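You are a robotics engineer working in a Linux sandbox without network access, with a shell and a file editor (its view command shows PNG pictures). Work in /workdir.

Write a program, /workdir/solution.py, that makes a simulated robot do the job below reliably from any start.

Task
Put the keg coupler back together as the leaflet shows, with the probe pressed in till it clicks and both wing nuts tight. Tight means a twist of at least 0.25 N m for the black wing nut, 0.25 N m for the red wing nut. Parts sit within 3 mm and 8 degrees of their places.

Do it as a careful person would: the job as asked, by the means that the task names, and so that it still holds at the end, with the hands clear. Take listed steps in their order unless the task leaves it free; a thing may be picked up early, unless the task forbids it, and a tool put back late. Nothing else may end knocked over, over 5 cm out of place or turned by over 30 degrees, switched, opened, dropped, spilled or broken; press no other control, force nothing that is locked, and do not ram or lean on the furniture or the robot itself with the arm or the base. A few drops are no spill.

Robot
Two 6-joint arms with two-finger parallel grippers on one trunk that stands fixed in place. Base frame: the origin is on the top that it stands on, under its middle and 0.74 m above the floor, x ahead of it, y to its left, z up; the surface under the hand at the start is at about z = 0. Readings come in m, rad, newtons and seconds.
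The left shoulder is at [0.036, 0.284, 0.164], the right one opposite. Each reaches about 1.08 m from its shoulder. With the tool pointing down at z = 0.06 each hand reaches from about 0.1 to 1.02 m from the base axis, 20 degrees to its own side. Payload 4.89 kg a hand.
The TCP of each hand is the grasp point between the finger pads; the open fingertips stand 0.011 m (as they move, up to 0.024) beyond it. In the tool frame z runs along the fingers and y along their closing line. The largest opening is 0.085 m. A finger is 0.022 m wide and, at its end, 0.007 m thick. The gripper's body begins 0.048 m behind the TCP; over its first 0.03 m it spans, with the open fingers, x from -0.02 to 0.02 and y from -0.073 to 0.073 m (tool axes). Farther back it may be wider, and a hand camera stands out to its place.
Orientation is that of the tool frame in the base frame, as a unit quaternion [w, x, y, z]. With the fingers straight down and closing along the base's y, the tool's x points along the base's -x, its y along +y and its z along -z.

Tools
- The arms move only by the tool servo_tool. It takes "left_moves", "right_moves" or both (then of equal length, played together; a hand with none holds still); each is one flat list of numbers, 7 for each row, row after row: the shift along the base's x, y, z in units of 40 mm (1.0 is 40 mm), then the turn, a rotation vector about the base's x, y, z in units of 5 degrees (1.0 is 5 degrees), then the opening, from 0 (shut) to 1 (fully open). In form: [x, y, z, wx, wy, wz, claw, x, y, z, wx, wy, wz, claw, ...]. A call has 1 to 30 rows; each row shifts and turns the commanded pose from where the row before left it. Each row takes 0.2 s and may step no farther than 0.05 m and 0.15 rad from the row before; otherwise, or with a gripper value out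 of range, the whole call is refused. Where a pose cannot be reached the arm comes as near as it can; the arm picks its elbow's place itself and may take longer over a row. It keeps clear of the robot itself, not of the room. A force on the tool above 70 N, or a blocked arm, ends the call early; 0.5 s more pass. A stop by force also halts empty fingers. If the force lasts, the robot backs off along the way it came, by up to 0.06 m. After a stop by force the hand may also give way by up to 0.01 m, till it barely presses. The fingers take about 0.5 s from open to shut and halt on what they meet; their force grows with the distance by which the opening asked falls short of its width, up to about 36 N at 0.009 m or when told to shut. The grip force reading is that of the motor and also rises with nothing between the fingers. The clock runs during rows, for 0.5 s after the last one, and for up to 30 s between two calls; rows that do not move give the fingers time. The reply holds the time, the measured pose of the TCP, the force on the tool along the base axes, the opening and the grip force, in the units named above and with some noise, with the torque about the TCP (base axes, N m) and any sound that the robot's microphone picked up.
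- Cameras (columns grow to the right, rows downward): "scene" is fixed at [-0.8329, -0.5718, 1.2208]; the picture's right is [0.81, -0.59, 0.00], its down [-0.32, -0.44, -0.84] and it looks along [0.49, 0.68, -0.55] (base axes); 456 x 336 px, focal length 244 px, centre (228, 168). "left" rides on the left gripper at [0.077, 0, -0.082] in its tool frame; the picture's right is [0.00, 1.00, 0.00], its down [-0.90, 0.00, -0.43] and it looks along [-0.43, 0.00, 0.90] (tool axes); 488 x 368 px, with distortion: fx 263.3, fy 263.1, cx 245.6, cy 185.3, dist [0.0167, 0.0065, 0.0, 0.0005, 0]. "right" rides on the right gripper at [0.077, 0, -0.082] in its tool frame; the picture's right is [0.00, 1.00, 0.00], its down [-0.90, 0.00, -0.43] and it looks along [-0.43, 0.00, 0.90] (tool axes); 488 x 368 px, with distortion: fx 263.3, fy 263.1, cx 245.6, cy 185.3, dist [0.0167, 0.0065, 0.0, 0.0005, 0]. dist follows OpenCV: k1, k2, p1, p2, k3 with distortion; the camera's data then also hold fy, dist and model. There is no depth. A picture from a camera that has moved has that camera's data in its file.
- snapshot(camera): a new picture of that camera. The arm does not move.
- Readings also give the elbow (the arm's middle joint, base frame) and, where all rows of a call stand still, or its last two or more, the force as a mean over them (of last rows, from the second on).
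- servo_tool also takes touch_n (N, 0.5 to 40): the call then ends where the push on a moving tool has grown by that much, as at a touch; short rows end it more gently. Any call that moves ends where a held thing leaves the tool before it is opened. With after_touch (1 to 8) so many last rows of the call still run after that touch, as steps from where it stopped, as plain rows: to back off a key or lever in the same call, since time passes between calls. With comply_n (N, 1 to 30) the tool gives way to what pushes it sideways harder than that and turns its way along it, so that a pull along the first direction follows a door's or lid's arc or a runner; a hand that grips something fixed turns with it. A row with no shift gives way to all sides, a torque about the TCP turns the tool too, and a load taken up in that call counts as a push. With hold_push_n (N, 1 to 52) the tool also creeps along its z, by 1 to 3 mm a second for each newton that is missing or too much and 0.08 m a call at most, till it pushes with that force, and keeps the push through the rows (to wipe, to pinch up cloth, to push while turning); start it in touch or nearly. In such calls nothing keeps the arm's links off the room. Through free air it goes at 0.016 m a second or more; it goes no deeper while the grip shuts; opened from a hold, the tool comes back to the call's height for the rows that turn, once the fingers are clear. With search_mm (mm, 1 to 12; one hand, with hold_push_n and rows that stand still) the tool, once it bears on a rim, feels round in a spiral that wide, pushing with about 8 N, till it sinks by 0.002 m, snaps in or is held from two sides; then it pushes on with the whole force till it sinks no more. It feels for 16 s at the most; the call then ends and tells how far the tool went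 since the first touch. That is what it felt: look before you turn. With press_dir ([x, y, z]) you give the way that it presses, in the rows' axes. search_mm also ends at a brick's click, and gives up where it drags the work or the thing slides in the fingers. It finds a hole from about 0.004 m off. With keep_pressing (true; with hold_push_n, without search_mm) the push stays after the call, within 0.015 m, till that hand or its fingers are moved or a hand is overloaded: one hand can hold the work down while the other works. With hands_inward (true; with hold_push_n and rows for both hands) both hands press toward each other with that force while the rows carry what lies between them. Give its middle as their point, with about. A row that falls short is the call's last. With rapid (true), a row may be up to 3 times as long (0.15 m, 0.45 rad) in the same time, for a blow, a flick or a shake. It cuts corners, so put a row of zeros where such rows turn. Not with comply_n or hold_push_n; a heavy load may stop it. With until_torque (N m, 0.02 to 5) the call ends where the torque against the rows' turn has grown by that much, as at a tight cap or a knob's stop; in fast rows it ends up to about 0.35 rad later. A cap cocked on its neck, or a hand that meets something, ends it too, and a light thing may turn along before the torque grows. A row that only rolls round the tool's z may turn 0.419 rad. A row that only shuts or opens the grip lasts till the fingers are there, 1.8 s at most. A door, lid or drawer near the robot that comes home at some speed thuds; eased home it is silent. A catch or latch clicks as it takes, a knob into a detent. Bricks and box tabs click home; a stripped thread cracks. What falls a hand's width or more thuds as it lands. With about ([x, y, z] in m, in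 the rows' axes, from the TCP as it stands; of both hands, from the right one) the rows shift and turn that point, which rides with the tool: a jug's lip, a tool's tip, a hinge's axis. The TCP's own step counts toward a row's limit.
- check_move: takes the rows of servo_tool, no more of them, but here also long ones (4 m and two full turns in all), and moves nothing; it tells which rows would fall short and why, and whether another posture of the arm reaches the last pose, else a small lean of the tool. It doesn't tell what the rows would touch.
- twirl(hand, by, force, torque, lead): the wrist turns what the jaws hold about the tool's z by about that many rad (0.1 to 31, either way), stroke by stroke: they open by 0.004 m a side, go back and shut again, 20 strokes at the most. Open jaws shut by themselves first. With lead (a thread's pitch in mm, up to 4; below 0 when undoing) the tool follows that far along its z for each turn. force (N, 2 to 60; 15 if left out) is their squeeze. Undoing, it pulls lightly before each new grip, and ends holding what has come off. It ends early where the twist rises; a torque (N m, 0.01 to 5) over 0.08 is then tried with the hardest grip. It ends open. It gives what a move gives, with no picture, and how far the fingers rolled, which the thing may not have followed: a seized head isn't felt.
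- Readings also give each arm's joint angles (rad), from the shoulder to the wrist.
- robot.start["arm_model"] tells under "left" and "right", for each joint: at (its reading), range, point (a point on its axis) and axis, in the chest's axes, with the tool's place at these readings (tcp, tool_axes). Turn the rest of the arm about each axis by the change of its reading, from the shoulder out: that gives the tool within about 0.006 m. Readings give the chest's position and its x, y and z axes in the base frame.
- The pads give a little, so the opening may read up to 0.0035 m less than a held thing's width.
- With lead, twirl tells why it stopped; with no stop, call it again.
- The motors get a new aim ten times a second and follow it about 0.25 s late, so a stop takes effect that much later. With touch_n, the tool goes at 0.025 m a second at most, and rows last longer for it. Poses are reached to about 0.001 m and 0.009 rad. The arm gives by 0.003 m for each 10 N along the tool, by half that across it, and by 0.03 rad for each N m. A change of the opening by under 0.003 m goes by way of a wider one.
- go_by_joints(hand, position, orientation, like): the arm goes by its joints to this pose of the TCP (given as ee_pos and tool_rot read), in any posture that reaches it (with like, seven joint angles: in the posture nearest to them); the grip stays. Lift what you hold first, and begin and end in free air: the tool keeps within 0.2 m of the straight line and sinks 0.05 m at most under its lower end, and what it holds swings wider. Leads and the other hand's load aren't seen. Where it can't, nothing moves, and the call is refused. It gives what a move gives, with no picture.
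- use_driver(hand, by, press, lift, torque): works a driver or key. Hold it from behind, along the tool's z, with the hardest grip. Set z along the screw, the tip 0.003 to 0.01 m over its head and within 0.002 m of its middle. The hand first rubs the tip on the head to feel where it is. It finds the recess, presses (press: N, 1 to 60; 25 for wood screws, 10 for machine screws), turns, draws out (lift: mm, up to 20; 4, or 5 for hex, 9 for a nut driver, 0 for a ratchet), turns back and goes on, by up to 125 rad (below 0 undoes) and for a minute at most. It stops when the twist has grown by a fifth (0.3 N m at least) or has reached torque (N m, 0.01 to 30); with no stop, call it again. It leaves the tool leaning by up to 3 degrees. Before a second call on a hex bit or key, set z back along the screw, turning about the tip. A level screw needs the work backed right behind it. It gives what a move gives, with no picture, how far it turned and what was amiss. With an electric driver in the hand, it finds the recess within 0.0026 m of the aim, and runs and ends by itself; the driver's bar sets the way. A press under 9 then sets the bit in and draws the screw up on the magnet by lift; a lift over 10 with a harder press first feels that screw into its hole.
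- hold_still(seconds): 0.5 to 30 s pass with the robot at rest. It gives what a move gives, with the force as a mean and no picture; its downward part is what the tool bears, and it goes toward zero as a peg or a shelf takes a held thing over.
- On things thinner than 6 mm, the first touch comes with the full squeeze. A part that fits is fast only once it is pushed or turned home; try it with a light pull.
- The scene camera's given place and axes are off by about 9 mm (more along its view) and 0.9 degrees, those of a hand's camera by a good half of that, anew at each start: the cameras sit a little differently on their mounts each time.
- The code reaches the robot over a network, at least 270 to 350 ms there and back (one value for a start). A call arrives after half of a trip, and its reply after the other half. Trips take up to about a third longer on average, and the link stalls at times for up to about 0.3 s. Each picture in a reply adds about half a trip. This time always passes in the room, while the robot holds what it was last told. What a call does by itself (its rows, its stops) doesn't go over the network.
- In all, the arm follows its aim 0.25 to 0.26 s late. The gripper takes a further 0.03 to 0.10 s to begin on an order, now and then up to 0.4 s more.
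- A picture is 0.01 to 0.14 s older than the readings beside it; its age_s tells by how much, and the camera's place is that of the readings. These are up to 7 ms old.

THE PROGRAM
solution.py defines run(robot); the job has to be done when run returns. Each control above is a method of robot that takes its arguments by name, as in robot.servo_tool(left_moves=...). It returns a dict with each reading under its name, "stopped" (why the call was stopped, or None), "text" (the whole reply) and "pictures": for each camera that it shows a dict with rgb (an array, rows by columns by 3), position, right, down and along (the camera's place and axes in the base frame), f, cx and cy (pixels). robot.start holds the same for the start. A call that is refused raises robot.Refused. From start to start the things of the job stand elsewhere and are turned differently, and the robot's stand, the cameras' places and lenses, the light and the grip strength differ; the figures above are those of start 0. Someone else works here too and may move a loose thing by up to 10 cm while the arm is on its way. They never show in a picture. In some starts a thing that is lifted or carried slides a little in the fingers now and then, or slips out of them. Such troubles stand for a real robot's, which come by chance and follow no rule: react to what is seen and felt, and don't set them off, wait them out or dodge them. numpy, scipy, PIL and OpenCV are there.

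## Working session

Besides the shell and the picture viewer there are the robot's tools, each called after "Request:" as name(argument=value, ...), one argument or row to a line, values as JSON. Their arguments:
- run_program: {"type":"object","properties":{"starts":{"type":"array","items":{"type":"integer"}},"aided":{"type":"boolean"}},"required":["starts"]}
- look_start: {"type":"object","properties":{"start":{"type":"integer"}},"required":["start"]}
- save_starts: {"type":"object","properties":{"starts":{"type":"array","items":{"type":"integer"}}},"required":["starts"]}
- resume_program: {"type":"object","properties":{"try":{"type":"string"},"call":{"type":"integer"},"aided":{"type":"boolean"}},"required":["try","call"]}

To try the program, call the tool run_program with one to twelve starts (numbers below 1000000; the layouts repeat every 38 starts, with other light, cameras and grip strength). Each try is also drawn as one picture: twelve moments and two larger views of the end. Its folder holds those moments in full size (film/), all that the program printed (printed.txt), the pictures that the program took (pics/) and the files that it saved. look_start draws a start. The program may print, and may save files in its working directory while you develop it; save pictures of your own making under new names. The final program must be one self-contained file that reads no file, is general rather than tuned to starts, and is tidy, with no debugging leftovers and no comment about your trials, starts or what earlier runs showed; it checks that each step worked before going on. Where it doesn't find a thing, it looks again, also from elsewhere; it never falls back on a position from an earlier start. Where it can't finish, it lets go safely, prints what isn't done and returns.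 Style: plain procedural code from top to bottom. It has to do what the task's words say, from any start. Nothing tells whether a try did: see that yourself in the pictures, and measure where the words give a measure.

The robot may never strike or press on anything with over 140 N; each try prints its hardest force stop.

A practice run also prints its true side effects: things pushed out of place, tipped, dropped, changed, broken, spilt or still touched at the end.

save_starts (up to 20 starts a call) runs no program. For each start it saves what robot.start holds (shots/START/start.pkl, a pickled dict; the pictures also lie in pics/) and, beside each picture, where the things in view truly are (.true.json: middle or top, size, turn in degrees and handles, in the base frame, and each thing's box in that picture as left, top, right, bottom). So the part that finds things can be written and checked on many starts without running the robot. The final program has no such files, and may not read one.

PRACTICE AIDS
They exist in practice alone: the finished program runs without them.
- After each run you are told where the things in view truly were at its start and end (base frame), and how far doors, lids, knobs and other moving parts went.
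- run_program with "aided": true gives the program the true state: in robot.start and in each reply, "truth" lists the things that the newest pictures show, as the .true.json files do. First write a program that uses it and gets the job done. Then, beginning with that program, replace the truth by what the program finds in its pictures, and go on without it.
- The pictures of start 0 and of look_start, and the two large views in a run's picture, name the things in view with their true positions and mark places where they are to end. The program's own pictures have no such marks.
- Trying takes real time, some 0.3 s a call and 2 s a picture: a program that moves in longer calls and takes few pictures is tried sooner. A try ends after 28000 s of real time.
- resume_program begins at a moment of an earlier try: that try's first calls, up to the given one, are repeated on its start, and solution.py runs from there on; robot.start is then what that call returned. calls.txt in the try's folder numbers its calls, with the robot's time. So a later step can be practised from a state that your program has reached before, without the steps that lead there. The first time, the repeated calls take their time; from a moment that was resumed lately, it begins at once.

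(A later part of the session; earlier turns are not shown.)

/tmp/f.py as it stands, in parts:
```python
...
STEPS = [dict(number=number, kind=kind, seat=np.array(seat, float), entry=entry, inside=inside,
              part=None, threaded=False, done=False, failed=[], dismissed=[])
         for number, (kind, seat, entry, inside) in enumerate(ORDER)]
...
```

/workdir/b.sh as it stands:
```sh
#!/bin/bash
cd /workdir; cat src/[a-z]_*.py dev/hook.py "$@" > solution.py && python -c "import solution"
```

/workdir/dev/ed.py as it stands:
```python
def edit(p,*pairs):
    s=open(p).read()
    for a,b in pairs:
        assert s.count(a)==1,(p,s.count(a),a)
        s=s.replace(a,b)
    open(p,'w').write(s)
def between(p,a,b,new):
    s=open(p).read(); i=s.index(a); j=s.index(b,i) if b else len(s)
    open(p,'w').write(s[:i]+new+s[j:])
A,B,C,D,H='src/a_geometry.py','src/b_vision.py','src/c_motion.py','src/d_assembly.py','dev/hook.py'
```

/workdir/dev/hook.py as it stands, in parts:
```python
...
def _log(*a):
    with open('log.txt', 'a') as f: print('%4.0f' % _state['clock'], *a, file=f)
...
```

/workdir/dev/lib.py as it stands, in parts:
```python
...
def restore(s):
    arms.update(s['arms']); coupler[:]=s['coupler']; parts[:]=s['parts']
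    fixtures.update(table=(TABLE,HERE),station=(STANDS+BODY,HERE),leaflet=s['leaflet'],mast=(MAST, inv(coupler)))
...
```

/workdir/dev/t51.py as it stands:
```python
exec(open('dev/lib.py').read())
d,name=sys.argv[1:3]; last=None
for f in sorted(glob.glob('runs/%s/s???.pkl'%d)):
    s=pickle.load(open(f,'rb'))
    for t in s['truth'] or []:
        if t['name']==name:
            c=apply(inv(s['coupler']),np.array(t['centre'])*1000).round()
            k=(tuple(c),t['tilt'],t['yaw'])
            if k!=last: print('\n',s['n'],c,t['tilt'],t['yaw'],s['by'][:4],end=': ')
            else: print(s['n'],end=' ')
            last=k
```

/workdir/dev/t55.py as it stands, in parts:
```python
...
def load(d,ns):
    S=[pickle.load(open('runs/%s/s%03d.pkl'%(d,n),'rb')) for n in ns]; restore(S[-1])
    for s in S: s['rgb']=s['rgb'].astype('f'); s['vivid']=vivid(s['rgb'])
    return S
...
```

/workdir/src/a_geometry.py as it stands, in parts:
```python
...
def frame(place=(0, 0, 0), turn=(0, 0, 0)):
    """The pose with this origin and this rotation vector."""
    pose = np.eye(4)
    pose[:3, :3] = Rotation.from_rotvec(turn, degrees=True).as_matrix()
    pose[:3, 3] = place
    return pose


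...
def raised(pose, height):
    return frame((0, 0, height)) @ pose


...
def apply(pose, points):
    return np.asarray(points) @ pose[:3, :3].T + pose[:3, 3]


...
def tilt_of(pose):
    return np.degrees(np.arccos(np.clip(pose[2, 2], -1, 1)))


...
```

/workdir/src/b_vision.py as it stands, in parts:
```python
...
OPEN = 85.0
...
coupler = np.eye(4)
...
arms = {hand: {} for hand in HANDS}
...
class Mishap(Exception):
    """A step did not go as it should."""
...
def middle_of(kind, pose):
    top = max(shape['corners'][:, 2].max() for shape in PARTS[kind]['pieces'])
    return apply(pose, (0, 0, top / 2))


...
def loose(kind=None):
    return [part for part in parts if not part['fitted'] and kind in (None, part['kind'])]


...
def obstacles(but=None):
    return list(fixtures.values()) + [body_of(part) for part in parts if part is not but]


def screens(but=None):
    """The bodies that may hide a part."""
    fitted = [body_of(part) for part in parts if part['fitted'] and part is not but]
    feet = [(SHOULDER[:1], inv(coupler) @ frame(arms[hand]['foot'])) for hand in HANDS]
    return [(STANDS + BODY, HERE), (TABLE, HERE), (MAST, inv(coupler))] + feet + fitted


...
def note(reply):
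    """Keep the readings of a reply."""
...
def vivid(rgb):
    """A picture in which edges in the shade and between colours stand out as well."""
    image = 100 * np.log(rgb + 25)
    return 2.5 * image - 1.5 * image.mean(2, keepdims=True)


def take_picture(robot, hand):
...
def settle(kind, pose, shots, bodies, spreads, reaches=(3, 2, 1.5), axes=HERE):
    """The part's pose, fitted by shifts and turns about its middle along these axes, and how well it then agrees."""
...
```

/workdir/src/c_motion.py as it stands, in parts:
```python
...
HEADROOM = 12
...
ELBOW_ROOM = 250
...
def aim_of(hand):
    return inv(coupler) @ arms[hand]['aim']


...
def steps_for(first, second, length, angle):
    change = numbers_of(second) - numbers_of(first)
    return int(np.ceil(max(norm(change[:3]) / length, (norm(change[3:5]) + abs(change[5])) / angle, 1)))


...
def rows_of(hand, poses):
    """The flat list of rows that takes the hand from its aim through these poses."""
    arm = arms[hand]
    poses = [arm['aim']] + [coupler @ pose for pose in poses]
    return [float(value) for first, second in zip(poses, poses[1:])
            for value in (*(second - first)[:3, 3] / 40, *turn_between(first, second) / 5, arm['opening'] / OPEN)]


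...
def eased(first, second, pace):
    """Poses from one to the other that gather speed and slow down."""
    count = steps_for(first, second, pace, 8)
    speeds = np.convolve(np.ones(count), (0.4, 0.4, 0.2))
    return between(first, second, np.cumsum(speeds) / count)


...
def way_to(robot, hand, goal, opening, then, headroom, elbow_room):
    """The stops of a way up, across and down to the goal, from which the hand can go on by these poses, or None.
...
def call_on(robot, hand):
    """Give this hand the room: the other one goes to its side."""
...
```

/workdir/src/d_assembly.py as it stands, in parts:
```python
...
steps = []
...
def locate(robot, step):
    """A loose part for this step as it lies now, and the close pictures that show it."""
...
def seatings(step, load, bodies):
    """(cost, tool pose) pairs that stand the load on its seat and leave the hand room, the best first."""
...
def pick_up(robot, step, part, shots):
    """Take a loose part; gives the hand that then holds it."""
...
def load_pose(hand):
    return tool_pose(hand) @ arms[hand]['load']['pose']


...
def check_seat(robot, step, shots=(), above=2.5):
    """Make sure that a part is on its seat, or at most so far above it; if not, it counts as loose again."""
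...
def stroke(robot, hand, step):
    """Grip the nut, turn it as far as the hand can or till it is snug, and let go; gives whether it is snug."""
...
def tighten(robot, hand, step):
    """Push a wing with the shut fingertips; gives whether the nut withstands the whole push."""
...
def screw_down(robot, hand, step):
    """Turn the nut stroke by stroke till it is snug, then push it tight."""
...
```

```bash
cd /workdir; cat > dev/t63.py <<'E'
exec(open('dev/lib.py').read())
import re
for d in sorted(glob.glob(sys.argv[1])):
    L=open(d+'/log.txt').read().split('\n'); out=[]
    tight=[i for i,l in enumerate(L) if 'tight 1' in l]
    for k,i in enumerate(tight[:2]):
        n=int(re.search(r' s(\d+) ',next(l for l in L[i:] if 'seen_on_seat' in l))[1])
        S=[pickle.load(open(d+'/s%03d.pkl'%m,'rb')) for m in (n-1,n)]; restore(S[-1])
        for s in S: s['rgb']=s['rgb'].astype('f'); s['vivid']=vivid(s['rgb'])
        st=STEPS[3 if k==0 else 6]; part=min((p for p in parts if p['kind']=='tailpiece'),key=lambda p:norm(p['pose'][:3,3]-st['seat']))
        pose,sc=settle('tailpiece',frame(st['seat']),S,screens(part),(3,3,.3,1,1,.01),(6,4,3,2,1.5))
        true=np.round(coupler[:2,3]/5)*5
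        T=[np.array(t['centre'])*1000 for t in S[0]['truth'] if t['name']=='brass tailpiece']; t=min(T,key=lambda c:norm(c[:2]-true-st['seat'][:2]))
        out.append('%s fit %s tilt %.1f (%.2f) truth %s'%(L[i].split()[3],(apply(coupler,middle_of('tailpiece',pose))[:2]-true-st['seat'][:2]).round(1),tilt_of(pose),sc,t[:2]-true-st['seat'][:2]))
    print(d[5:],' | '.join(out))
E
python dev/t63.py 'runs/037*';python dev/t63.py 'runs/035_start2*'; python dev/t51.py 037_start40 "brass tailpiece" | tail -40
```

```text
037_start39 -15 fit [-0.3  2.4] tilt 0.8 (0.76) truth [0. 2.] | -79 fit [0.6 1.1] tilt 0.5 (0.67) truth [1. 1.]
037_start40 -16 fit [0.3 2.3] tilt 0.7 (0.68) truth [1. 2.] | -49 fit [-0.5  0.9] tilt 0.1 (0.70) truth [-1.  1.]
037_start41 -16 fit [-0.4  1.7] tilt 0.7 (0.73) truth [0. 2.] | -76 fit [0.4 0.6] tilt 0.1 (0.68) truth [0. 0.]
037_start42 -16 fit [0.3 2.2] tilt 0.7 (0.71) truth [0. 2.] | -76 fit [-0.1  0.6] tilt 0.2 (0.66) truth [0. 0.]
037_start43 -30 fit [-0.7  1.8] tilt 1.1 (0.67) truth [0. 2.] | -55 fit [0.6 0.8] tilt 0.2 (0.67) truth [1. 0.]
037_start44 -37 fit [-0.4  1.6] tilt 0.7 (0.59) truth [0. 2.] | -69 fit [-1.2 -0.1] tilt 0.3 (0.60) truth [-1.  0.]
037_start45 -16 fit [-0.1  1.7] tilt 0.7 (0.70) truth [0. 2.] | -73 fit [0.2 0.6] tilt 0.1 (0.72) truth [0. 1.]
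037_start46 -31 fit [0.3 1.9] tilt 1.0 (0.76) truth [0. 2.] | 26 fit [-1.1  0.7] tilt 0.5 (0.61) truth [-1.  0.]
037_start50 -19 fit [-0.5  1.7] tilt 0.7 (0.72) truth [-1.  1.] | -75 fit [-0.8  1. ] tilt 0.4 (0.67) truth [-1.  1.]
037_start52 -15 fit [0.4 1.6] tilt 0.5 (0.66) truth [0. 1.] | -75 fit [-0.8  0.3] tilt 0.3 (0.68) truth [-1.  0.]
037_start54 -14 fit [0.5 1.9] tilt 1.0 (0.74) truth [0. 2.] | -75 fit [-0.2  0.1] tilt 0.1 (0.68) truth [0. 0.]
037_start55 -15 fit [-0.2  1.4] tilt 0.4 (0.54) truth [0. 2.] | -76 fit [-0.8 -0.2] tilt 0.4 (0.70) truth [-1.  0.]
035_start20 -33 fit [0.4 1.4] tilt 0.4 (0.76) truth [1. 1.] | -81 fit [-0.   0.1] tilt 0.6 (0.59) truth [0. 0.]
035_start21 -13 fit [-0.1  2.2] tilt 0.1 (0.53) truth [0. 2.] | -78 fit [0.3 0.3] tilt 0.1 (0.71) truth [0. 0.]
035_start22 -17 fit [ 0.1 -1.2] tilt 0.2 (0.68) truth [ 0. -1.] | -31 fit [0.1 0.1] tilt 0.2 (0.68) truth [0. 0.]
035_start23 -32 fit [0.  1.8] tilt 0.5 (0.73) truth [0. 2.] | -76 fit [0.2 0.5] tilt 0.3 (0.73) truth [0. 0.]
035_start24 -16 fit [-0.9  1.4] tilt 0.3 (0.55) truth [0. 2.] | -73 fit [0.3 0.5] tilt 0.5 (0.66) truth [0. 0.]
035_start25 -15 fit [-0.2  1.7] tilt 0.2 (0.55) truth [0. 2.] | 3 fit [-0.5 -0.5] tilt 0.3 (0.72) truth [ 0. -1.]
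 58 [  1.   2. 145.] 1 -24.0 ['look_at', 'look_round', 'locate', 'g']: 
 58 [ -1.  72. 101.] 0 -48.0 ['look_at', 'look_round', 'locate', 'g']: 
 59 [  1.   2. 145.] 1 -24.0 ['look_at', 'look_round', 'locate', 'g']: 
 59 [ -1.  72. 101.] 0 -48.0 ['look_at', 'look_round', 'locate', 'g']: 
 60 [  1.   2. 145.] 1 -24.0 ['pick_up', 'g', 'do_step', 'g']: 
 60 [ -1.  72. 101.] 0 -48.0 ['pick_up', 'g', 'do_step', 'g']: 
 61 [  1.   2. 145.] 1 -24.0 ['regard_load', 'g', 'put_in', 'g']: 
 61 [ -1.  72. 101.] 0 -48.0 ['regard_load', 'g', 'put_in', 'g']: 
 62 [  1.   2. 145.] 1 -24.0 ['screw_down', 'g', 'do_step', 'g']: 
 62 [ -1.  73. 101.] 0 -48.0 ['screw_down', 'g', 'do_step', 'g']: 
 63 [  1.   2. 145.] 1 -24.0 ['screw_down', 'g', 'do_step', 'g']: 
 63 [ -1.  73. 101.] 0 -48.0 ['screw_down', 'g', 'do_step', 'g']: 
 64 [  1.   2. 145.] 1 -24.0 ['screw_down', 'g', 'do_step', 'g']: 
 64 [ -1.  73. 101.] 0 -48.0 ['screw_down', 'g', 'do_step', 'g']: 
 65 [  1.   2. 145.] 1 -24.0 ['screw_down', 'g', 'do_step', 'g']: 
 65 [ -1.  73. 101.] 0 -48.0 ['screw_down', 'g', 'do_step', 'g']: 
 66 [  1.   2. 145.] 1 -24.0 ['screw_down', 'g', 'do_step', 'g']: 
 66 [ -1.  73. 101.] 0 -48.0 ['screw_down', 'g', 'do_step', 'g']: 
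 67 [  1.   2. 145.] 1 -24.0 ['screw_down', 'g', 'do_step', 'g']: 
 67 [ -1.  73. 101.] 0 -48.0 ['screw_down', 'g', 'do_step', 'g']: 
 68 [  1.   2. 145.] 1 -24.0 ['screw_down', 'g', 'do_step', 'g']: 
 68 [ -1.  73. 101.] 0 -48.0 ['screw_down', 'g', 'do_step', 'g']: 
 69 [  1.   2. 145.] 1 -24.0 ['screw_down', 'g', 'do_step', 'g']: 
 69 [ -1.  73. 101.] 0 -48.0 ['screw_down', 'g', 'do_step', 'g']: 
 70 [  1.   2. 145.] 1 -24.0 ['screw_down', 'g', 'do_step', 'g']: 
 70 [ -1.  73. 101.] 0 -48.0 ['screw_down', 'g', 'do_step', 'g']: 
 71 [  1.   2. 145.] 1 -24.0 ['screw_down', 'g', 'do_step', 'g']: 
 71 [ -1.  73. 101.] 0 -48.0 ['screw_down', 'g', 'do_step', 'g']: 
 72 [  1.   2. 145.] 1 -24.0 ['screw_down', 'g', 'do_step', 'g']: 
 72 [ -1.  73. 101.] 0 -48.0 ['screw_down', 'g', 'do_step', 'g']: 
 73 [  1.   2. 145.] 1 -24.0 ['screw_down', 'g', 'do_step', 'g']: 
 73 [ -1.  73. 101.] 0 -48.0 ['screw_down', 'g', 'do_step', 'g']: 
 74 [  1.   2. 145.] 1 -24.0 ['screw_down', 'g', 'do_step', 'g']: 
 74 [ -1.  73. 101.] 0 -48.0 ['screw_down', 'g', 'do_step', 'g']: 
 75 [  1.   2. 145.] 1 -24.0 ['screw_down', 'g', 'do_step', 'g']: 
 75 [ -1.  73. 101.] 0 -48.0 ['screw_down', 'g', 'do_step', 'g']: 
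 76 [  1.   2. 145.] 1 -24.0 ['look_at', 'look_round', 'check_seat', 'g']: 
 76 [ -1.  73. 101.] 0 -49.0 ['look_at', 'look_round', 'check_seat', 'g']: 
 77 [  1.   2. 145.] 1 -24.0 ['look_at', 'look_round', 'check_seat', 'g']: 
 77 [ -1.  73. 101.] 0 -49.0 ['look_at', 'look_round', 'check_seat', 'g']: 
```

```bash
cd /workdir; cat > /tmp/e.py <<'E'
exec(open('dev/ed.py').read())
between(D,'def screw_down','\n\n# ---------------------------------------------------------------- the job','''def screw_down(robot, hand, step):
    """Turn the nut stroke by stroke till it is snug and push it tight; a last stroke undoes the lean from that push."""
    snug = tight = False
    for _ in range(30):
        check_seat(robot, step, [take_picture(robot, hand)], 10)
        call_on(robot, hand)
        if snug:
            snug, tight = False, tighten(robot, hand, step)
        else:
            snug = stroke(robot, hand, step)
            if snug and tight:
                return
            tight = False
    raise Mishap(f'the {step["kind"]} does not get tight')
''')
E
python /tmp/e.py; ./b.sh; for f in $(grep -l "left the tool\|slipped out" runs/02[6-9]*/log.txt runs/035*/log.txt); do echo == $f; grep -B2 -A4 -E "MISHAP.*(left the tool|slipped out)" $f | grep -v " servo " | cut -c1-170; done
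```

```text
== runs/026_start1/log.txt
 513 seen_on_seat s48 ok 0.54 foot 117.0 mid [  0.   0. 129.] T0 Y165 err [ 0.3  0.3 -0. ] true T0 Y-15
 516 MISHAP in tighten : the left hand stopped: stopped in row 4 (left hand): the held thing left the tool; the commanded pose is now the measured one s48
 527 seen_on_seat s50 ok 0.45 foot 121.9 mid [  0.    0.  133.9] T0 Y165 err [ 0.3  0.3 -1.1] true T0 Y-15
 546 stroke 165..-105 ended 139 snug 1
 548 seen_on_seat s51 ok 0.47 foot 121.7 mid [  0.    0.  133.7] T0 Y164 err [ 0.3  0.3 -0.3] true T0 Y-16
 554 MISHAP in tighten : the right hand stopped: stopped in row 22 (right hand): the held thing left the tool; the commanded pose is now the measured one s51
 560 seen_on_seat s53 NOT 0.25 foot 127.0 mid [  0.   0. 139.] T0 Y119 err [  2.3   0.3 -18. ] true T2 Y-54
 571 seen_on_seat s55 NOT 0.20 foot 117.0 mid [  0.   0. 129.] T0 Y131 err [  2.3   0.3 -28. ] true T2 Y-54
 571 MISHAP in check_seat : the black nut is not on its seat s55
1052 MISHAP in travel : no way is free for the right hand s97
== runs/027_start2/log.txt
 783 pick_up w10.5 g42 held [ 0.6  0.  40.2]
 788 MISHAP in put_in : the left hand stopped: stopped in row 17 (left hand): the held thing left the tool; the commanded pose is now the measured one s18
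 800 seen_on_seat s20 NOT 0.20 foot 83.0 mid [  0.   72.  101.5] T0 Y-0 err [  0.1  70.2 -43.5] true T1 Y-23
 813 seen_on_seat s22 NOT 0.33 foot 83.0 mid [  0.   72.  101.5] T0 Y0 err [  0.1  70.2 -43.5] true T1 Y-23
 813 MISHAP in check_seat : the tailpiece is not on its seat s22
 841 locate tailpiece s26 0.53 mid [  1.3 193.2  27.2] T101 Y-87 err [ 0.2  0.4 -0.8] true T101 Y-129 known 8 real 821
== runs/028_start1/log.txt
 609 pick_up w20.4 g22 held [ 0.4  0.  39.3]
 613 MISHAP in put_in : the left hand stopped: stopped in row 14 (left hand): the held thing left the tool; the commanded pose is now the measured one s51
 624 seen_on_seat s53 NOT 0.00 foot 65.5 mid [ 0. 72. 76.] T0 Y0 err [-35.8 -49.8  65. ] true T0 Y-150
 637 seen_on_seat s55 NOT 0.36 foot 65.5 mid [ 0. 72. 76.] T0 Y0 err [-35.8 -49.8  65. ] true T0 Y-150
 637 MISHAP in check_seat : the valve is not on its seat s55
 661 locate valve s59 0.76 mid [ 36.7 122.1  10.5] T0 Y0 err [ 1.   0.3 -0.5] true T0 Y-150 known 8 real 705
== runs/028_start3/log.txt
 730 pick_up w10.5 g37 held [-3.4  0.  39. ]
 734 MISHAP in put_in : the right hand stopped: stopped in row 16 (right hand): the held thing left the tool; the commanded pose is now the measured one s55
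 769 locate tailpiece s59 0.59 mid [ -28.7 -100.2   18.5] T0 Y0 err [ 0.5 -0.   0.5] true T0 Y-15 known 8 real 828
 777 reach_for right yaw 0 pitch -15 open 22 held [ 0.   0.  17.5]
 790 pick_up w10.5 g39 held [ 4.8  0.  39.4]
 797 regard_load s61 0.53 held [ 3.7 -0.  40.4] yaw 0 mid [  0.4  72.5 125.7] T3 Y-0 err [ 0.5 -0.3 -0.3] true T0 Y-15
== runs/028_start5/log.txt
 156 pick_up w24.0 g32 held [-0.4  0.  82.2]
 158 MISHAP in put_in : the right hand stopped: stopped in row 8 (right hand): the held thing left the tool; the commanded pose is now the measured one s16
 184 locate probe s20 0.79 mid [  98.4 -252.3   40. ] T0 Y58 err [ 0.2 -0.1 -0. ] true T0 Y-121 known 8 real 251
 194 reach_for right yaw -15 pitch 0 open 36 held [ 0.   0.  14.1]
 206 pick_up w23.5 g29 held [-0.1 -0.  81.9]
 213 regard_load s22 0.56 held [-0.8 -0.  83. ] yaw 16 mid [  0.5   1.5 151.9] T1 Y90 err [ 0.6  0.9 -1.1] true T0 Y-91
== runs/035_start47/log.txt
 163 pick_up w23.2 g35 held [ 1.1  0.  83. ]
 168 MISHAP in put_in : the right hand stopped: stopped in row 21 (right hand): the held thing left the tool; the commanded pose is now the measured one s16
 321 locate probe s32 0.69 mid [  62.7 -122.1   40. ] T0 Y104 err [0.  0.1 0. ] true T0 Y104 known 8 real 953
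 343 reach_for right yaw 0 pitch 0 open 36 held [-0.   0.  14.1]
 356 pick_up w23.6 g34 held [ 1.8 -0.  83.5]
 362 regard_load s34 0.55 held [ 1.  -0.1 84.5] yaw -13 mid [  1.4   0.5 151.2] T1 Y93 err [ 1.8 -0.2 -0.8] true T0 Y93
--
1037 reach_for left yaw -10 pitch 35 open 46 held [-0.  -0.  17.4]
1050 MISHAP in pick_up : the left hand stopped: stopped in row 9 (left hand): the held thing left the tool; the commanded pose is now the measured one s78
1065 seen_on_seat s80 NOT 0.21 foot 126.5 mid [  0.   0. 145.] T0 Y0 err [ -0.6  -0.8 -11. ] true T1 Y78
1075 seen_on_seat s82 NOT 0.29 foot 129.0 mid [  0.    0.  147.5] T0 Y-0 err [-0.6 -0.8 -8.5] true T1 Y78
1075 MISHAP in check_seat : the tailpiece is not on its seat s82
1083 seen_on_seat s84 NOT 0.00 foot 117.5 mid [  0.   0. 125.] T0 Y0 err [ 0.4 -0.8 -9. ] true T1 Y22
```

```bash
cd /workdir; cat > dev/x3.py <<'E'

# ---- practice: let the ball go in mid-carry
_CAP = 700
def missing_kinds():
    return [] if loose('ball') else ['ball']
def search_spots(last): return []
def assemble(robot):
    rng = np.random.default_rng(int(abs(coupler[0, 3] * 1000)) % 100000)
    step = steps[1]
    for _ in range(4):
        try:
            part, shots = locate(robot, step)
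            hand = pick_up(robot, step, part, shots)
        except Lost:
            return
        except Mishap:
            continue
        for _, tool in seatings(step, arms[hand]['load'], obstacles()):
            way = way_to(robot, hand, raised(tool, 48), arms[hand]['opening'], [tool], HEADROOM, ELBOW_ROOM)
            if way: break
        poses = [pose for leg in zip((aim_of(hand), *way), way) if steps_for(*leg, 0.1, 0.1) > 1 for pose in eased(*leg, 30)]
        k = rng.integers(4, max(5, len(poses) - 5))
        rows = rows_of(hand, poses[:k + 3])
        for j in range(k, k + 3): rows[7 * j + 6] = 20 / OPEN
        note(robot.servo_tool(**{hand + '_moves': rows[-210:]}))
        _log('DROPPED at', poses[k][:3, 3].round(), 'step', (poses[k + 1] - poses[k])[:3, 3].round())
        step['last'] = load_pose(hand)[:3, 3]
        arms[hand].update(aim=arms[hand]['reading'], load=None, opening=20)
E
./b.sh dev/x3.py
```

```text
(no output)
```

Request:
run_program(
  starts=[1,2,4,8,12,16],
  aided=true,
)

```text
start 1: the program ran to its end; ended at 265 s after 179 calls; force stops 0; side effects: none; picture: runs/038_start1/film.png
truly, at the start (base frame, m): ball retainer middle [0.412, -0.303, 0.008], turned 118.0 degrees; brass tailpiece middle [0.387, -0.387, 0.018], turned -180.0 degrees; gas check valve middle [0.39, 0.159, 0.011], turned -170.0 degrees; coupler probe middle [0.12, -0.077, 0.04], turned 117.0 degrees; leaflet middle [0.617, -0.046, 0.133], turned -91.0 degrees
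truly, at the end (base frame, m): check ball middle [0.288, -0.14, 0.006], turned 83.0 degrees; ball retainer middle [0.412, -0.303, 0.008], turned 118.0 degrees; brass tailpiece middle [0.387, -0.387, 0.018], turned -180.0 degrees; gas check valve middle [0.39, 0.159, 0.011], turned -170.0 degrees; coupler probe middle [0.12, -0.077, 0.04], turned 117.0 degrees; black wing nut middle [0.195, 0.039, 0.012], turned -16.0 degrees; red wing nut middle [0.094, -0.148, 0.012], turned 106.0 degrees; leaflet middle [0.617, -0.046, 0.133], turned -91.0 degrees
Not done: probe, ball, retainer, tailpiece, black nut, valve, tailpiece, red nut

start 2: the program ran to its end; ended at 283 s after 181 calls; force stops 0; side effects: none; picture: runs/038_start2/film.png
truly, at the start (base frame, m): brass tailpiece middle [0.379, -0.41, 0.018], turned -21.0 degrees; coupler probe middle [0.354, -0.237, 0.04], turned 28.0 degrees; red wing nut middle [0.433, -0.045, 0.012], turned -167.0 degrees; leaflet middle [0.603, -0.074, 0.133], turned -87.0 degrees
truly, at the end (base frame, m): check ball middle [0.29, -0.157, 0.006], turned 165.0 degrees; brass tailpiece middle [0.379, -0.41, 0.018], turned -21.0 degrees; gas check valve middle [0.122, -0.076, 0.011], turned -98.0 degrees; coupler probe middle [0.354, -0.237, 0.04], turned 28.0 degrees; black wing nut middle [0.194, -0.018, 0.012], turned -50.0 degrees; red wing nut middle [0.433, -0.045, 0.012], turned -167.0 degrees; leaflet middle [0.603, -0.074, 0.133], turned -87.0 degrees
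Not done: probe, ball, retainer, tailpiece, black nut, valve, tailpiece, red nut

start 4: the program ran to its end; ended at 287 s after 182 calls; force stops 0; side effects: none; picture: runs/038_start4/film.png
truly, at the start (base frame, m): leaflet middle [0.526, 0.052, 0.133], turned -93.0 degrees; spirit level middle [0.8, 0.1, 0.046], turned 90.0 degrees
truly, at the end (base frame, m): check ball middle [0.172, -0.015, 0.006], turned -44.0 degrees; ball retainer middle [0.132, -0.162, 0.008], turned -153.0 degrees; brass tailpiece middle [0.307, -0.312, 0.018], turned 174.0 degrees; gas check valve middle [0.076, 0.196, 0.011], turned 34.0 degrees; brass tailpiece middle [0.22, 0.06, 0.023], turned -63.0 degrees; coupler probe middle [0.373, 0.165, 0.04], turned -82.0 degrees; black wing nut middle [0.177, -0.012, 0.012], turned -74.0 degrees; red wing nut middle [0.119, 0.082, 0.012], turned -169.0 degrees; leaflet middle [0.526, 0.052, 0.133], turned -93.0 degrees
Not done: probe, ball, retainer, tailpiece, black nut, valve, tailpiece, red nut

start 8: the program ran to its end; ended at 237 s after 154 calls; force stops 0; side effects: none; picture: runs/038_start8/film.png
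truly, at the start (base frame, m): leaflet middle [0.517, 0.101, 0.133], turned -93.0 degrees; spirit level middle [0.8, 0.0, 0.046], turned 90.0 degrees
truly, at the end (base frame, m): ball retainer middle [0.119, -0.117, 0.008], turned -95.0 degrees; brass tailpiece middle [0.344, -0.213, 0.018], turned -8.0 degrees; gas check valve middle [0.151, 0.181, 0.011], turned -131.0 degrees; brass tailpiece middle [0.32, 0.22, 0.008], turned 76.0 degrees; coupler probe middle [0.154, -0.01, 0.04], turned -155.0 degrees; black wing nut middle [0.349, -0.131, 0.012], turned 120.0 degrees; red wing nut middle [0.339, 0.001, 0.012], turned -12.0 degrees; leaflet middle [0.517, 0.101, 0.133], turned -93.0 degrees
Not done: probe, ball, retainer, tailpiece, black nut, valve, tailpiece, red nut

start 12: the program ran to its end; ended at 278 s after 181 calls; force stops 0; side effects: none; picture: runs/038_start12/film.png
truly, at the start (base frame, m): leaflet middle [0.478, 0.102, 0.133], turned -85.0 degrees; spirit level middle [0.75, 0.05, 0.046], turned 90.0 degrees
truly, at the end (base frame, m): check ball middle [0.262, -0.06, 0.006], turned -144.0 degrees; ball retainer middle [0.253, -0.359, 0.008], turned 166.0 degrees; brass tailpiece middle [0.264, 0.01, 0.023], turned 64.0 degrees; coupler probe middle [0.153, -0.098, 0.04], turned -46.0 degrees; black wing nut middle [0.082, -0.122, 0.012], turned 153.0 degrees; red wing nut middle [0.287, 0.215, 0.012], turned -128.0 degrees; leaflet middle [0.478, 0.102, 0.133], turned -85.0 degrees
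Not done: probe, ball, retainer, tailpiece, black nut, valve, tailpiece, red nut

start 16: the program ran to its end; ended at 282 s after 179 calls; force stops 0; side effects: none; picture: runs/038_start16/film.png
truly, at the start (base frame, m): red wing nut middle [0.439, 0.106, 0.012], turned -115.0 degrees; leaflet middle [0.615, 0.1, 0.133], turned -91.0 degrees; spirit level middle [0.85, 0.1, 0.046], turned 90.0 degrees
truly, at the end (base frame, m): check ball middle [0.207, 0.098, 0.006], turned 103.0 degrees; ball retainer middle [0.398, -0.018, 0.008], turned -134.0 degrees; brass tailpiece middle [0.27, -0.293, 0.018], turned -104.0 degrees; gas check valve middle [0.125, 0.16, 0.011], turned 180.0 degrees; black wing nut middle [0.216, -0.048, 0.012], turned 69.0 degrees; red wing nut middle [0.439, 0.106, 0.012], turned -115.0 degrees; leaflet middle [0.615, 0.1, 0.133], turned -91.0 degrees
Not done: probe, ball, retainer, tailpiece, black nut, valve, tailpiece, red nut
```

```bash
cd /workdir; for s in 1 2 4 8 12 16; do echo == $s; grep -E "DROPPED|locate|MISHAP" runs/038_start$s/log.txt | cut -c1-130; done; python dev/t51.py 038_start4 "check ball" | tail; python dev/t51.py 038_start8 "check ball" | tail -5
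```

```text
== 1
 103 locate ball s15 0.72 mid [ -46.4 -228.8    5.9] T0 Y0 err [ 0.8  0.6 -0.1] true T0 Y-107 known 1 real 96
 128 DROPPED at [ -34. -166.  151.] step [ 6. 29.  4.]
 149 locate ball s20 0.73 mid [ -36.  -174.1    5.9] T0 Y0 err [ 0.3  0.3 -0.1] true T85 Y-155 known 1 real 140
 172 DROPPED at [ -39. -174.  142.] step [ 2. 10.  2.]
 193 locate ball s25 0.73 mid [ -37.7 -173.1    5.9] T0 Y0 err [ 0.5  0.3 -0.1] true T80 Y-135 known 1 real 178
 217 DROPPED at [ -38. -173.  141.] step [ 2. 12.  2.]
 238 locate ball s30 0.72 mid [ -38.3 -174.     5.9] T0 Y0 err [ 0.9  0.4 -0.1] true T92 Y159 known 1 real 220
 261 DROPPED at [ -26. -119.  152.] step [ 6. 25.  5.]
== 2
 108 locate ball s15 0.75 mid [ -51.8 -197.2    5.9] T0 Y0 err [ 0.5 -0.1 -0.1] true T0 Y140 known 1 real 97
 134 DROPPED at [ -52. -197.  141.] step [ 3. 11.  2.]
 158 locate ball s20 0.76 mid [ -53.6 -198.     5.9] T0 Y0 err [ 0.7  0.1 -0.1] true T3 Y140 known 1 real 139
 184 DROPPED at [ -37. -136.  152.] step [ 8. 28.  5.]
 206 locate ball s25 0.75 mid [ -38.9 -142.7    5.9] T0 Y0 err [ 0.4  0.4 -0.1] true T38 Y144 known 1 real 180
 230 DROPPED at [ -39. -143.  141.] step [ 3. 10.  2.]
 252 locate ball s30 0.74 mid [ -39.3 -142.4    5.9] T0 Y0 err [ 0.  -0.3 -0.1] true T40 Y145 known 1 real 220
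 277 DROPPED at [-25. -90. 153.] step [ 7. 24.  5.]
== 4
 114 locate ball s15 0.65 mid [-158.5 -172.6    5.9] T0 Y0 err [ 0.7  0.7 -0.1] true T0 Y-135 known 1 real 107
 140 DROPPED at [-134. -146.  146.] step [20. 22.  4.]
 166 locate ball s20 0.67 mid [-148.5 -159.1    5.9] T0 Y0 err [ 0.7  1.1 -0.1] true T21 Y-137 known 1 real 153
 193 DROPPED at [-89. -95. 155.] step [19. 20.  4.]
 278 MISHAP in locate : the ball is nowhere to be seen s35
== 8
 112 locate ball s15 0.72 mid [ -31.6 -273.1    5.9] T0 Y0 err [-0.3 -0.1 -0.1] true T0 Y-135 known 1 real 105
 144 DROPPED at [ -12. -104.  163.] step [ 2. 27.  3.]
 228 MISHAP in locate : the ball is nowhere to be seen s30
== 12
 107 locate ball s15 0.67 mid [  70.1 -149.     5.9] T0 Y0 err [ 0.2  0.3 -0.1] true T0 Y-123 known 1 real 100
 131 DROPPED at [  66. -139.  144.] step [-9. 20.  4.]
 155 locate ball s20 0.64 mid [  71.2 -147.     5.9] T0 Y0 err [ 0.3  0.3 -0.1] true T20 Y-125 known 1 real 147
 180 DROPPED at [ 45. -93. 153.] step [-12.  25.   5.]
 202 locate ball s25 0.74 mid [ 49.5 -97.7   5.9] T0 Y0 err [ 0.6 -0.3 -0.1] true T58 Y-140 known 1 real 190
 226 DROPPED at [ 50. -98. 141.] step [-5. 10.  3.]
 249 locate ball s30 0.74 mid [ 46.6 -99.4   5.9] T0 Y0 err [-0.3 -0.1 -0.1] true T57 Y-139 known 1 real 231
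 272 DROPPED at [ 47. -99. 141.] step [-5. 10.  3.]
== 16
 108 locate ball s15 0.57 mid [-192.9   14.7    5.9] T0 Y0 err [ 0.3 -0.2 -0.1] true T0 Y134 known 1 real 98
 133 DROPPED at [-105.    8.  157.] step [28. -2.  5.]
 156 locate ball s20 0.70 mid [-111.5    7.5    5.9] T0 Y0 err [ 0.6 -0.5 -0.1] true T77 Y105 known 1 real 142
 181 DROPPED at [-111.    8.  142.] step [11. -1.  3.]
 203 locate ball s25 0.70 mid [-110.9    7.5    5.9] T0 Y0 err [ 0.2 -0.5 -0.1] true T76 Y104 known 1 real 184
 228 DROPPED at [-100.    7.  145.] step [22. -1.  7.]
 251 locate ball s30 0.72 mid [-110.4    7.2    5.9] T0 Y0 err [-0.2  0.2 -0.1] true T77 Y102 known 1 real 225
 276 DROPPED at [-100.    6.  145.] step [22. -1.  7.]

 0 [106. -83.   6.] 0 -135.0 ['overview', 'get_bearings', 'g', 'run']: 2 3 4 5 
 6 [-156. -174.    6.] 0 -135.0 ['look_at', 'get_bearings', 'g', 'run']: 
 7 [-159. -173.    6.] 0 -135.0 ['look_at', 'get_bearings', 'g', 'run']: 8 9 10 11 13 14 15 16 
 17 [-149. -160.    6.] 21 -137.0 ['look_at', 'look_round', 'locate', 'g']: 18 19 20 21 
 22 [ -93. -105.    6.] 86 -44.0 ['look_at', 'look_round', 'locate', 'g']: 23 24 25 26 27 28 29 30 31 32 33 34 35 
 2 [ 234. -283.    6.] 0 -135.0 ['overview', 'get_bearings', 'g', 'run']: 3 4 5 
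 6 [ -30. -275.    6.] 0 -135.0 ['look_at', 'get_bearings', 'g', 'run']: 
 7 [ -31. -273.    6.] 0 -135.0 ['look_at', 'get_bearings', 'g', 'run']: 8 9 10 13 14 15 16 
 17 [   53. -1095.     6.] 116 164.0 ['look_at', 'look_round', 'locate', 'g']: 18 
```

```bash
cd /workdir; ./b.sh
```

```text
(no output)
```

Request:
run_program(
  starts=[47,49,56,57,58,59,60,61,62,63,76,89],
  aided=true,
)

```text
start 47: the program ran to its end; ended at 2311 s after 1029 calls; force stops 0; side effects: none; picture: runs/039_start47/film.png
truly, at the start (base frame, m): coupler probe middle [0.404, -0.31, 0.04], turned 140.0 degrees; leaflet middle [0.48, 0.083, 0.133], turned -98.0 degrees; spirit level middle [0.75, 0.05, 0.046], turned 90.0 degrees
truly, at the end (base frame, m): brass tailpiece middle [0.215, 0.04, 0.145], turned 16.0 degrees; gas check valve middle [0.215, 0.112, 0.076], turned -95.0 degrees; brass tailpiece middle [0.216, 0.112, 0.101], turned -16.0 degrees; coupler probe middle [0.215, 0.04, 0.086], turned 92.0 degrees; black wing nut middle [0.215, 0.04, 0.129], turned -25.0 degrees; red wing nut middle [0.119, 0.275, 0.012], turned 10.0 degrees; leaflet middle [0.48, 0.083, 0.133], turned -98.0 degrees
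the right hand stopped: stopped in row 21 (right hand): the held thing left the tool; the commanded pose is now the measured one
the probe is not on its seat
the fingers missed the ball
the left hand stopped: stopped in row 12 (left hand): the held thing left the tool; the commanded pose is now the measured one
the tailpiece has to be taken in another grip
the tailpiece is not on its seat
the red nut is no longer where it was
no hand could grasp the red nut where it lay
the right hand fell short
the right hand fell short
the right hand fell short
the right hand fell short
the right hand fell short
the right hand fell short
the right hand fell short
CAP

start 49: the program ran to its end; ended at 1340 s after 690 calls; force stops 0; side effects: none; picture: runs/039_start49/film.png
truly, at the start (base frame, m): black wing nut middle [0.382, -0.119, 0.012], turned 129.0 degrees; leaflet middle [0.552, 0.086, 0.133], turned -93.0 degrees; spirit level middle [0.8, 0.1, 0.046], turned 90.0 degrees
truly, at the end (base frame, m): brass tailpiece middle [0.264, 0.09, 0.145], turned -105.0 degrees; brass tailpiece middle [0.264, 0.163, 0.101], turned 104.0 degrees; coupler probe middle [0.265, 0.09, 0.086], turned 92.0 degrees; black wing nut middle [0.265, 0.09, 0.129], turned 156.0 degrees; red wing nut middle [0.265, 0.162, 0.085], turned 100.0 degrees; leaflet middle [0.552, 0.086, 0.133], turned -93.0 degrees
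the tailpiece is no longer where it was
the tailpiece has to be taken in another grip
the tailpiece has to be taken in another grip
The coupler is back together.

start 56: the program ran to its end; ended at 1379 s after 713 calls; force stops 0; side effects: none; picture: runs/039_start56/film.png
truly, at the start (base frame, m): check ball middle [0.355, -0.157, 0.006], turned 16.0 degrees; ball retainer middle [0.391, 0.015, 0.008], turned 56.0 degrees; brass tailpiece middle [0.379, -0.248, 0.018], turned -136.0 degrees; coupler probe middle [0.431, -0.038, 0.04], turned 155.0 degrees; black wing nut middle [0.113, -0.074, 0.012], turned -82.0 degrees; red wing nut middle [0.161, 0.006, 0.012], turned 53.0 degrees; leaflet middle [0.589, 0.012, 0.133], turned -84.0 degrees
truly, at the end (base frame, m): brass tailpiece middle [0.315, 0.04, 0.145], turned -136.0 degrees; brass tailpiece middle [0.315, 0.112, 0.101], turned 74.0 degrees; coupler probe middle [0.315, 0.04, 0.086], turned 92.0 degrees; black wing nut middle [0.315, 0.04, 0.129], turned -14.0 degrees; red wing nut middle [0.315, 0.112, 0.085], turned -73.0 degrees; leaflet middle [0.589, 0.012, 0.133], turned -84.0 degrees
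the valve is not on its seat
the tailpiece has to be taken in another grip
the tailpiece has to be taken in another grip
the tailpiece has to be taken in another grip
The coupler is back together.

start 57: the program ran to its end; ended at 1166 s after 610 calls; force stops 0; side effects: none; picture: runs/039_start57/film.png
truly, at the start (base frame, m): coupler probe middle [0.317, -0.014, 0.04], turned 97.0 degrees; black wing nut middle [0.159, -0.02, 0.012], turned 138.0 degrees; red wing nut middle [0.305, 0.403, 0.012], turned 113.0 degrees; leaflet middle [0.53, 0.113, 0.133], turned -85.0 degrees; spirit level middle [0.8, 0.1, 0.046], turned 90.0 degrees
truly, at the end (base frame, m): brass tailpiece middle [0.265, 0.163, 0.101], turned 103.0 degrees; brass tailpiece middle [0.265, 0.09, 0.145], turned 164.0 degrees; coupler probe middle [0.265, 0.09, 0.086], turned 93.0 degrees; black wing nut middle [0.265, 0.09, 0.129], turned 161.0 degrees; red wing nut middle [0.265, 0.162, 0.085], turned -170.0 degrees; leaflet middle [0.53, 0.113, 0.133], turned -85.0 degrees
the fingers did not get down to the tailpiece
The coupler is back together.

start 58: the program ran to its end; ended at 1127 s after 611 calls; force stops 0; side effects: none; picture: runs/039_start58/film.png
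truly, at the start (base frame, m): coupler probe middle [0.127, -0.006, 0.04], turned -8.0 degrees; black wing nut middle [0.216, -0.11, 0.012], turned 174.0 degrees; red wing nut middle [0.204, -0.016, 0.012], turned 89.0 degrees; leaflet middle [0.539, 0.129, 0.133], turned -110.0 degrees
truly, at the end (base frame, m): brass tailpiece middle [0.315, 0.041, 0.145], turned 138.0 degrees; brass tailpiece middle [0.315, 0.112, 0.101], turned 165.0 degrees; coupler probe middle [0.315, 0.04, 0.086], turned -87.0 degrees; black wing nut middle [0.315, 0.041, 0.129], turned 152.0 degrees; red wing nut middle [0.315, 0.112, 0.085], turned -93.0 degrees; leaflet middle [0.539, 0.129, 0.133], turned -110.0 degrees
The coupler is back together.

start 59: the program ran to its end; ended at 1295 s after 646 calls; force stops 0; side effects: none; picture: runs/039_start59/film.png
truly, at the start (base frame, m): brass tailpiece middle [0.376, -0.317, 0.008], turned 93.0 degrees; leaflet middle [0.501, -0.048, 0.133], turned -93.0 degrees; spirit level middle [0.85, -0.05, 0.046], turned 90.0 degrees
truly, at the end (base frame, m): brass tailpiece middle [0.315, 0.012, 0.101], turned 45.0 degrees; brass tailpiece middle [0.315, -0.059, 0.145], turned 107.0 degrees; coupler probe middle [0.315, -0.06, 0.086], turned -87.0 degrees; black wing nut middle [0.315, -0.059, 0.129], turned 148.0 degrees; red wing nut middle [0.315, 0.012, 0.085], turned -170.0 degrees; leaflet middle [0.501, -0.048, 0.133], turned -93.0 degrees
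the tailpiece has to be taken in another grip
The coupler is back together.

start 60: the program ran to its end; ended at 1210 s after 607 calls; force stops 0; side effects: none; picture: runs/039_start60/film.png
truly, at the start (base frame, m): ball retainer middle [0.397, -0.163, 0.008], turned -57.0 degrees; brass tailpiece middle [0.398, -0.198, 0.018], turned -112.0 degrees; coupler probe middle [0.17, 0.068, 0.04], turned -142.0 degrees; black wing nut middle [0.201, -0.022, 0.012], turned 81.0 degrees; red wing nut middle [0.143, 0.169, 0.012], turned 91.0 degrees; leaflet middle [0.588, -0.03, 0.133], turned -95.0 degrees
truly, at the end (base frame, m): brass tailpiece middle [0.315, 0.062, 0.101], turned -112.0 degrees; brass tailpiece middle [0.314, -0.01, 0.145], turned 178.0 degrees; coupler probe middle [0.315, -0.01, 0.086], turned -87.0 degrees; black wing nut middle [0.315, -0.009, 0.129], turned -19.0 degrees; red wing nut middle [0.315, 0.062, 0.085], turned 100.0 degrees; leaflet middle [0.588, -0.03, 0.133], turned -95.0 degrees
the retainer has to be taken in another grip
The coupler is back together.

start 61: the program ran to its end; ended at 1321 s after 684 calls; force stops 0; side effects: none; picture: runs/039_start61/film.png
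truly, at the start (base frame, m): leaflet middle [0.554, -0.018, 0.133], turned -100.0 degrees; spirit level middle [0.85, 0.0, 0.046], turned 90.0 degrees
truly, at the end (base frame, m): brass tailpiece middle [0.315, -0.01, 0.145], turned -87.0 degrees; brass tailpiece middle [0.315, 0.062, 0.101], turned -148.0 degrees; coupler probe middle [0.315, -0.01, 0.086], turned -87.0 degrees; black wing nut middle [0.315, -0.009, 0.129], turned -34.0 degrees; red wing nut middle [0.315, 0.062, 0.085], turned 104.0 degrees; leaflet middle [0.554, -0.018, 0.133], turned -100.0 degrees
the left hand stopped: stopped in row 16 (left hand): the held thing left the tool; the commanded pose is now the measured one
The coupler is back together.

start 62: the program ran to its end; ended at 1245 s after 685 calls; force stops 0; side effects: none; picture: runs/039_start62/film.png
truly, at the start (base frame, m): coupler probe middle [0.246, -0.172, 0.04], turned 69.0 degrees; black wing nut middle [0.526, -0.242, 0.012], turned 113.0 degrees; red wing nut middle [0.078, 0.108, 0.012], turned 55.0 degrees; leaflet middle [0.5, 0.038, 0.133], turned -81.0 degrees; spirit level middle [0.85, 0.0, 0.046], turned 90.0 degrees
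truly, at the end (base frame, m): brass tailpiece middle [0.315, 0.062, 0.101], turned -105.0 degrees; brass tailpiece middle [0.316, -0.01, 0.145], turned -15.0 degrees; coupler probe middle [0.315, -0.01, 0.086], turned 93.0 degrees; black wing nut middle [0.315, -0.01, 0.129], turned -19.0 degrees; red wing nut middle [0.315, 0.062, 0.085], turned -74.0 degrees; leaflet middle [0.5, 0.038, 0.133], turned -81.0 degrees
the left hand stopped: stopped in row 10 (left hand): the held thing left the tool; the commanded pose is now the measured one
The coupler is back together.

start 63: the program ran to its end; ended at 1119 s after 569 calls; force stops 0; side effects: none; picture: runs/039_start63/film.png
truly, at the start (base frame, m): ball retainer middle [0.359, -0.322, 0.008], turned 100.0 degrees; gas check valve middle [0.383, 0.078, 0.011], turned -87.0 degrees; brass tailpiece middle [0.383, -0.122, 0.018], turned 131.0 degrees; black wing nut middle [0.397, 0.146, 0.012], turned -61.0 degrees; leaflet middle [0.567, 0.121, 0.133], turned -83.0 degrees
truly, at the end (base frame, m): brass tailpiece middle [0.315, 0.063, 0.101], turned 73.0 degrees; brass tailpiece middle [0.314, -0.009, 0.145], turned 136.0 degrees; coupler probe middle [0.315, -0.01, 0.086], turned 93.0 degrees; black wing nut middle [0.315, -0.009, 0.129], turned -19.0 degrees; red wing nut middle [0.315, 0.062, 0.085], turned 101.0 degrees; leaflet middle [0.567, 0.121, 0.133], turned -83.0 degrees
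The coupler is back together.

start 76: the program ran to its end; ended at 1115 s after 595 calls; force stops 0; side effects: none; picture: runs/039_start76/film.png
truly, at the start (base frame, m): ball retainer middle [0.381, 0.077, 0.008], turned 91.0 degrees; brass tailpiece middle [0.355, 0.24, 0.018], turned -172.0 degrees; leaflet middle [0.583, 0.161, 0.133], turned -95.0 degrees
truly, at the end (base frame, m): brass tailpiece middle [0.315, 0.041, 0.145], turned 36.0 degrees; brass tailpiece middle [0.315, 0.112, 0.101], turned -171.0 degrees; coupler probe middle [0.315, 0.04, 0.086], turned 93.0 degrees; black wing nut middle [0.315, 0.04, 0.129], turned 160.0 degrees; red wing nut middle [0.315, 0.112, 0.085], turned -73.0 degrees; leaflet middle [0.583, 0.161, 0.133], turned -95.0 degrees
The coupler is back together.

start 89: the program ran to its end; ended at 1142 s after 598 calls; force stops 0; side effects: none; picture: runs/039_start89/film.png
truly, at the start (base frame, m): brass tailpiece middle [0.392, -0.355, 0.018], turned -136.0 degrees; brass tailpiece middle [0.252, -0.085, 0.018], turned 7.0 degrees; coupler probe middle [0.242, -0.322, 0.04], turned -88.0 degrees; red wing nut middle [0.318, 0.265, 0.012], turned -176.0 degrees; leaflet middle [0.559, -0.18, 0.133], turned -99.0 degrees
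truly, at the end (base frame, m): brass tailpiece middle [0.316, -0.059, 0.145], turned -134.0 degrees; brass tailpiece middle [0.315, 0.012, 0.101], turned 21.0 degrees; coupler probe middle [0.315, -0.06, 0.086], turned -87.0 degrees; black wing nut middle [0.315, -0.059, 0.129], turned -32.0 degrees; red wing nut middle [0.315, 0.012, 0.085], turned 98.0 degrees; leaflet middle [0.559, -0.18, 0.133], turned -99.0 degrees
The coupler is back together.
```

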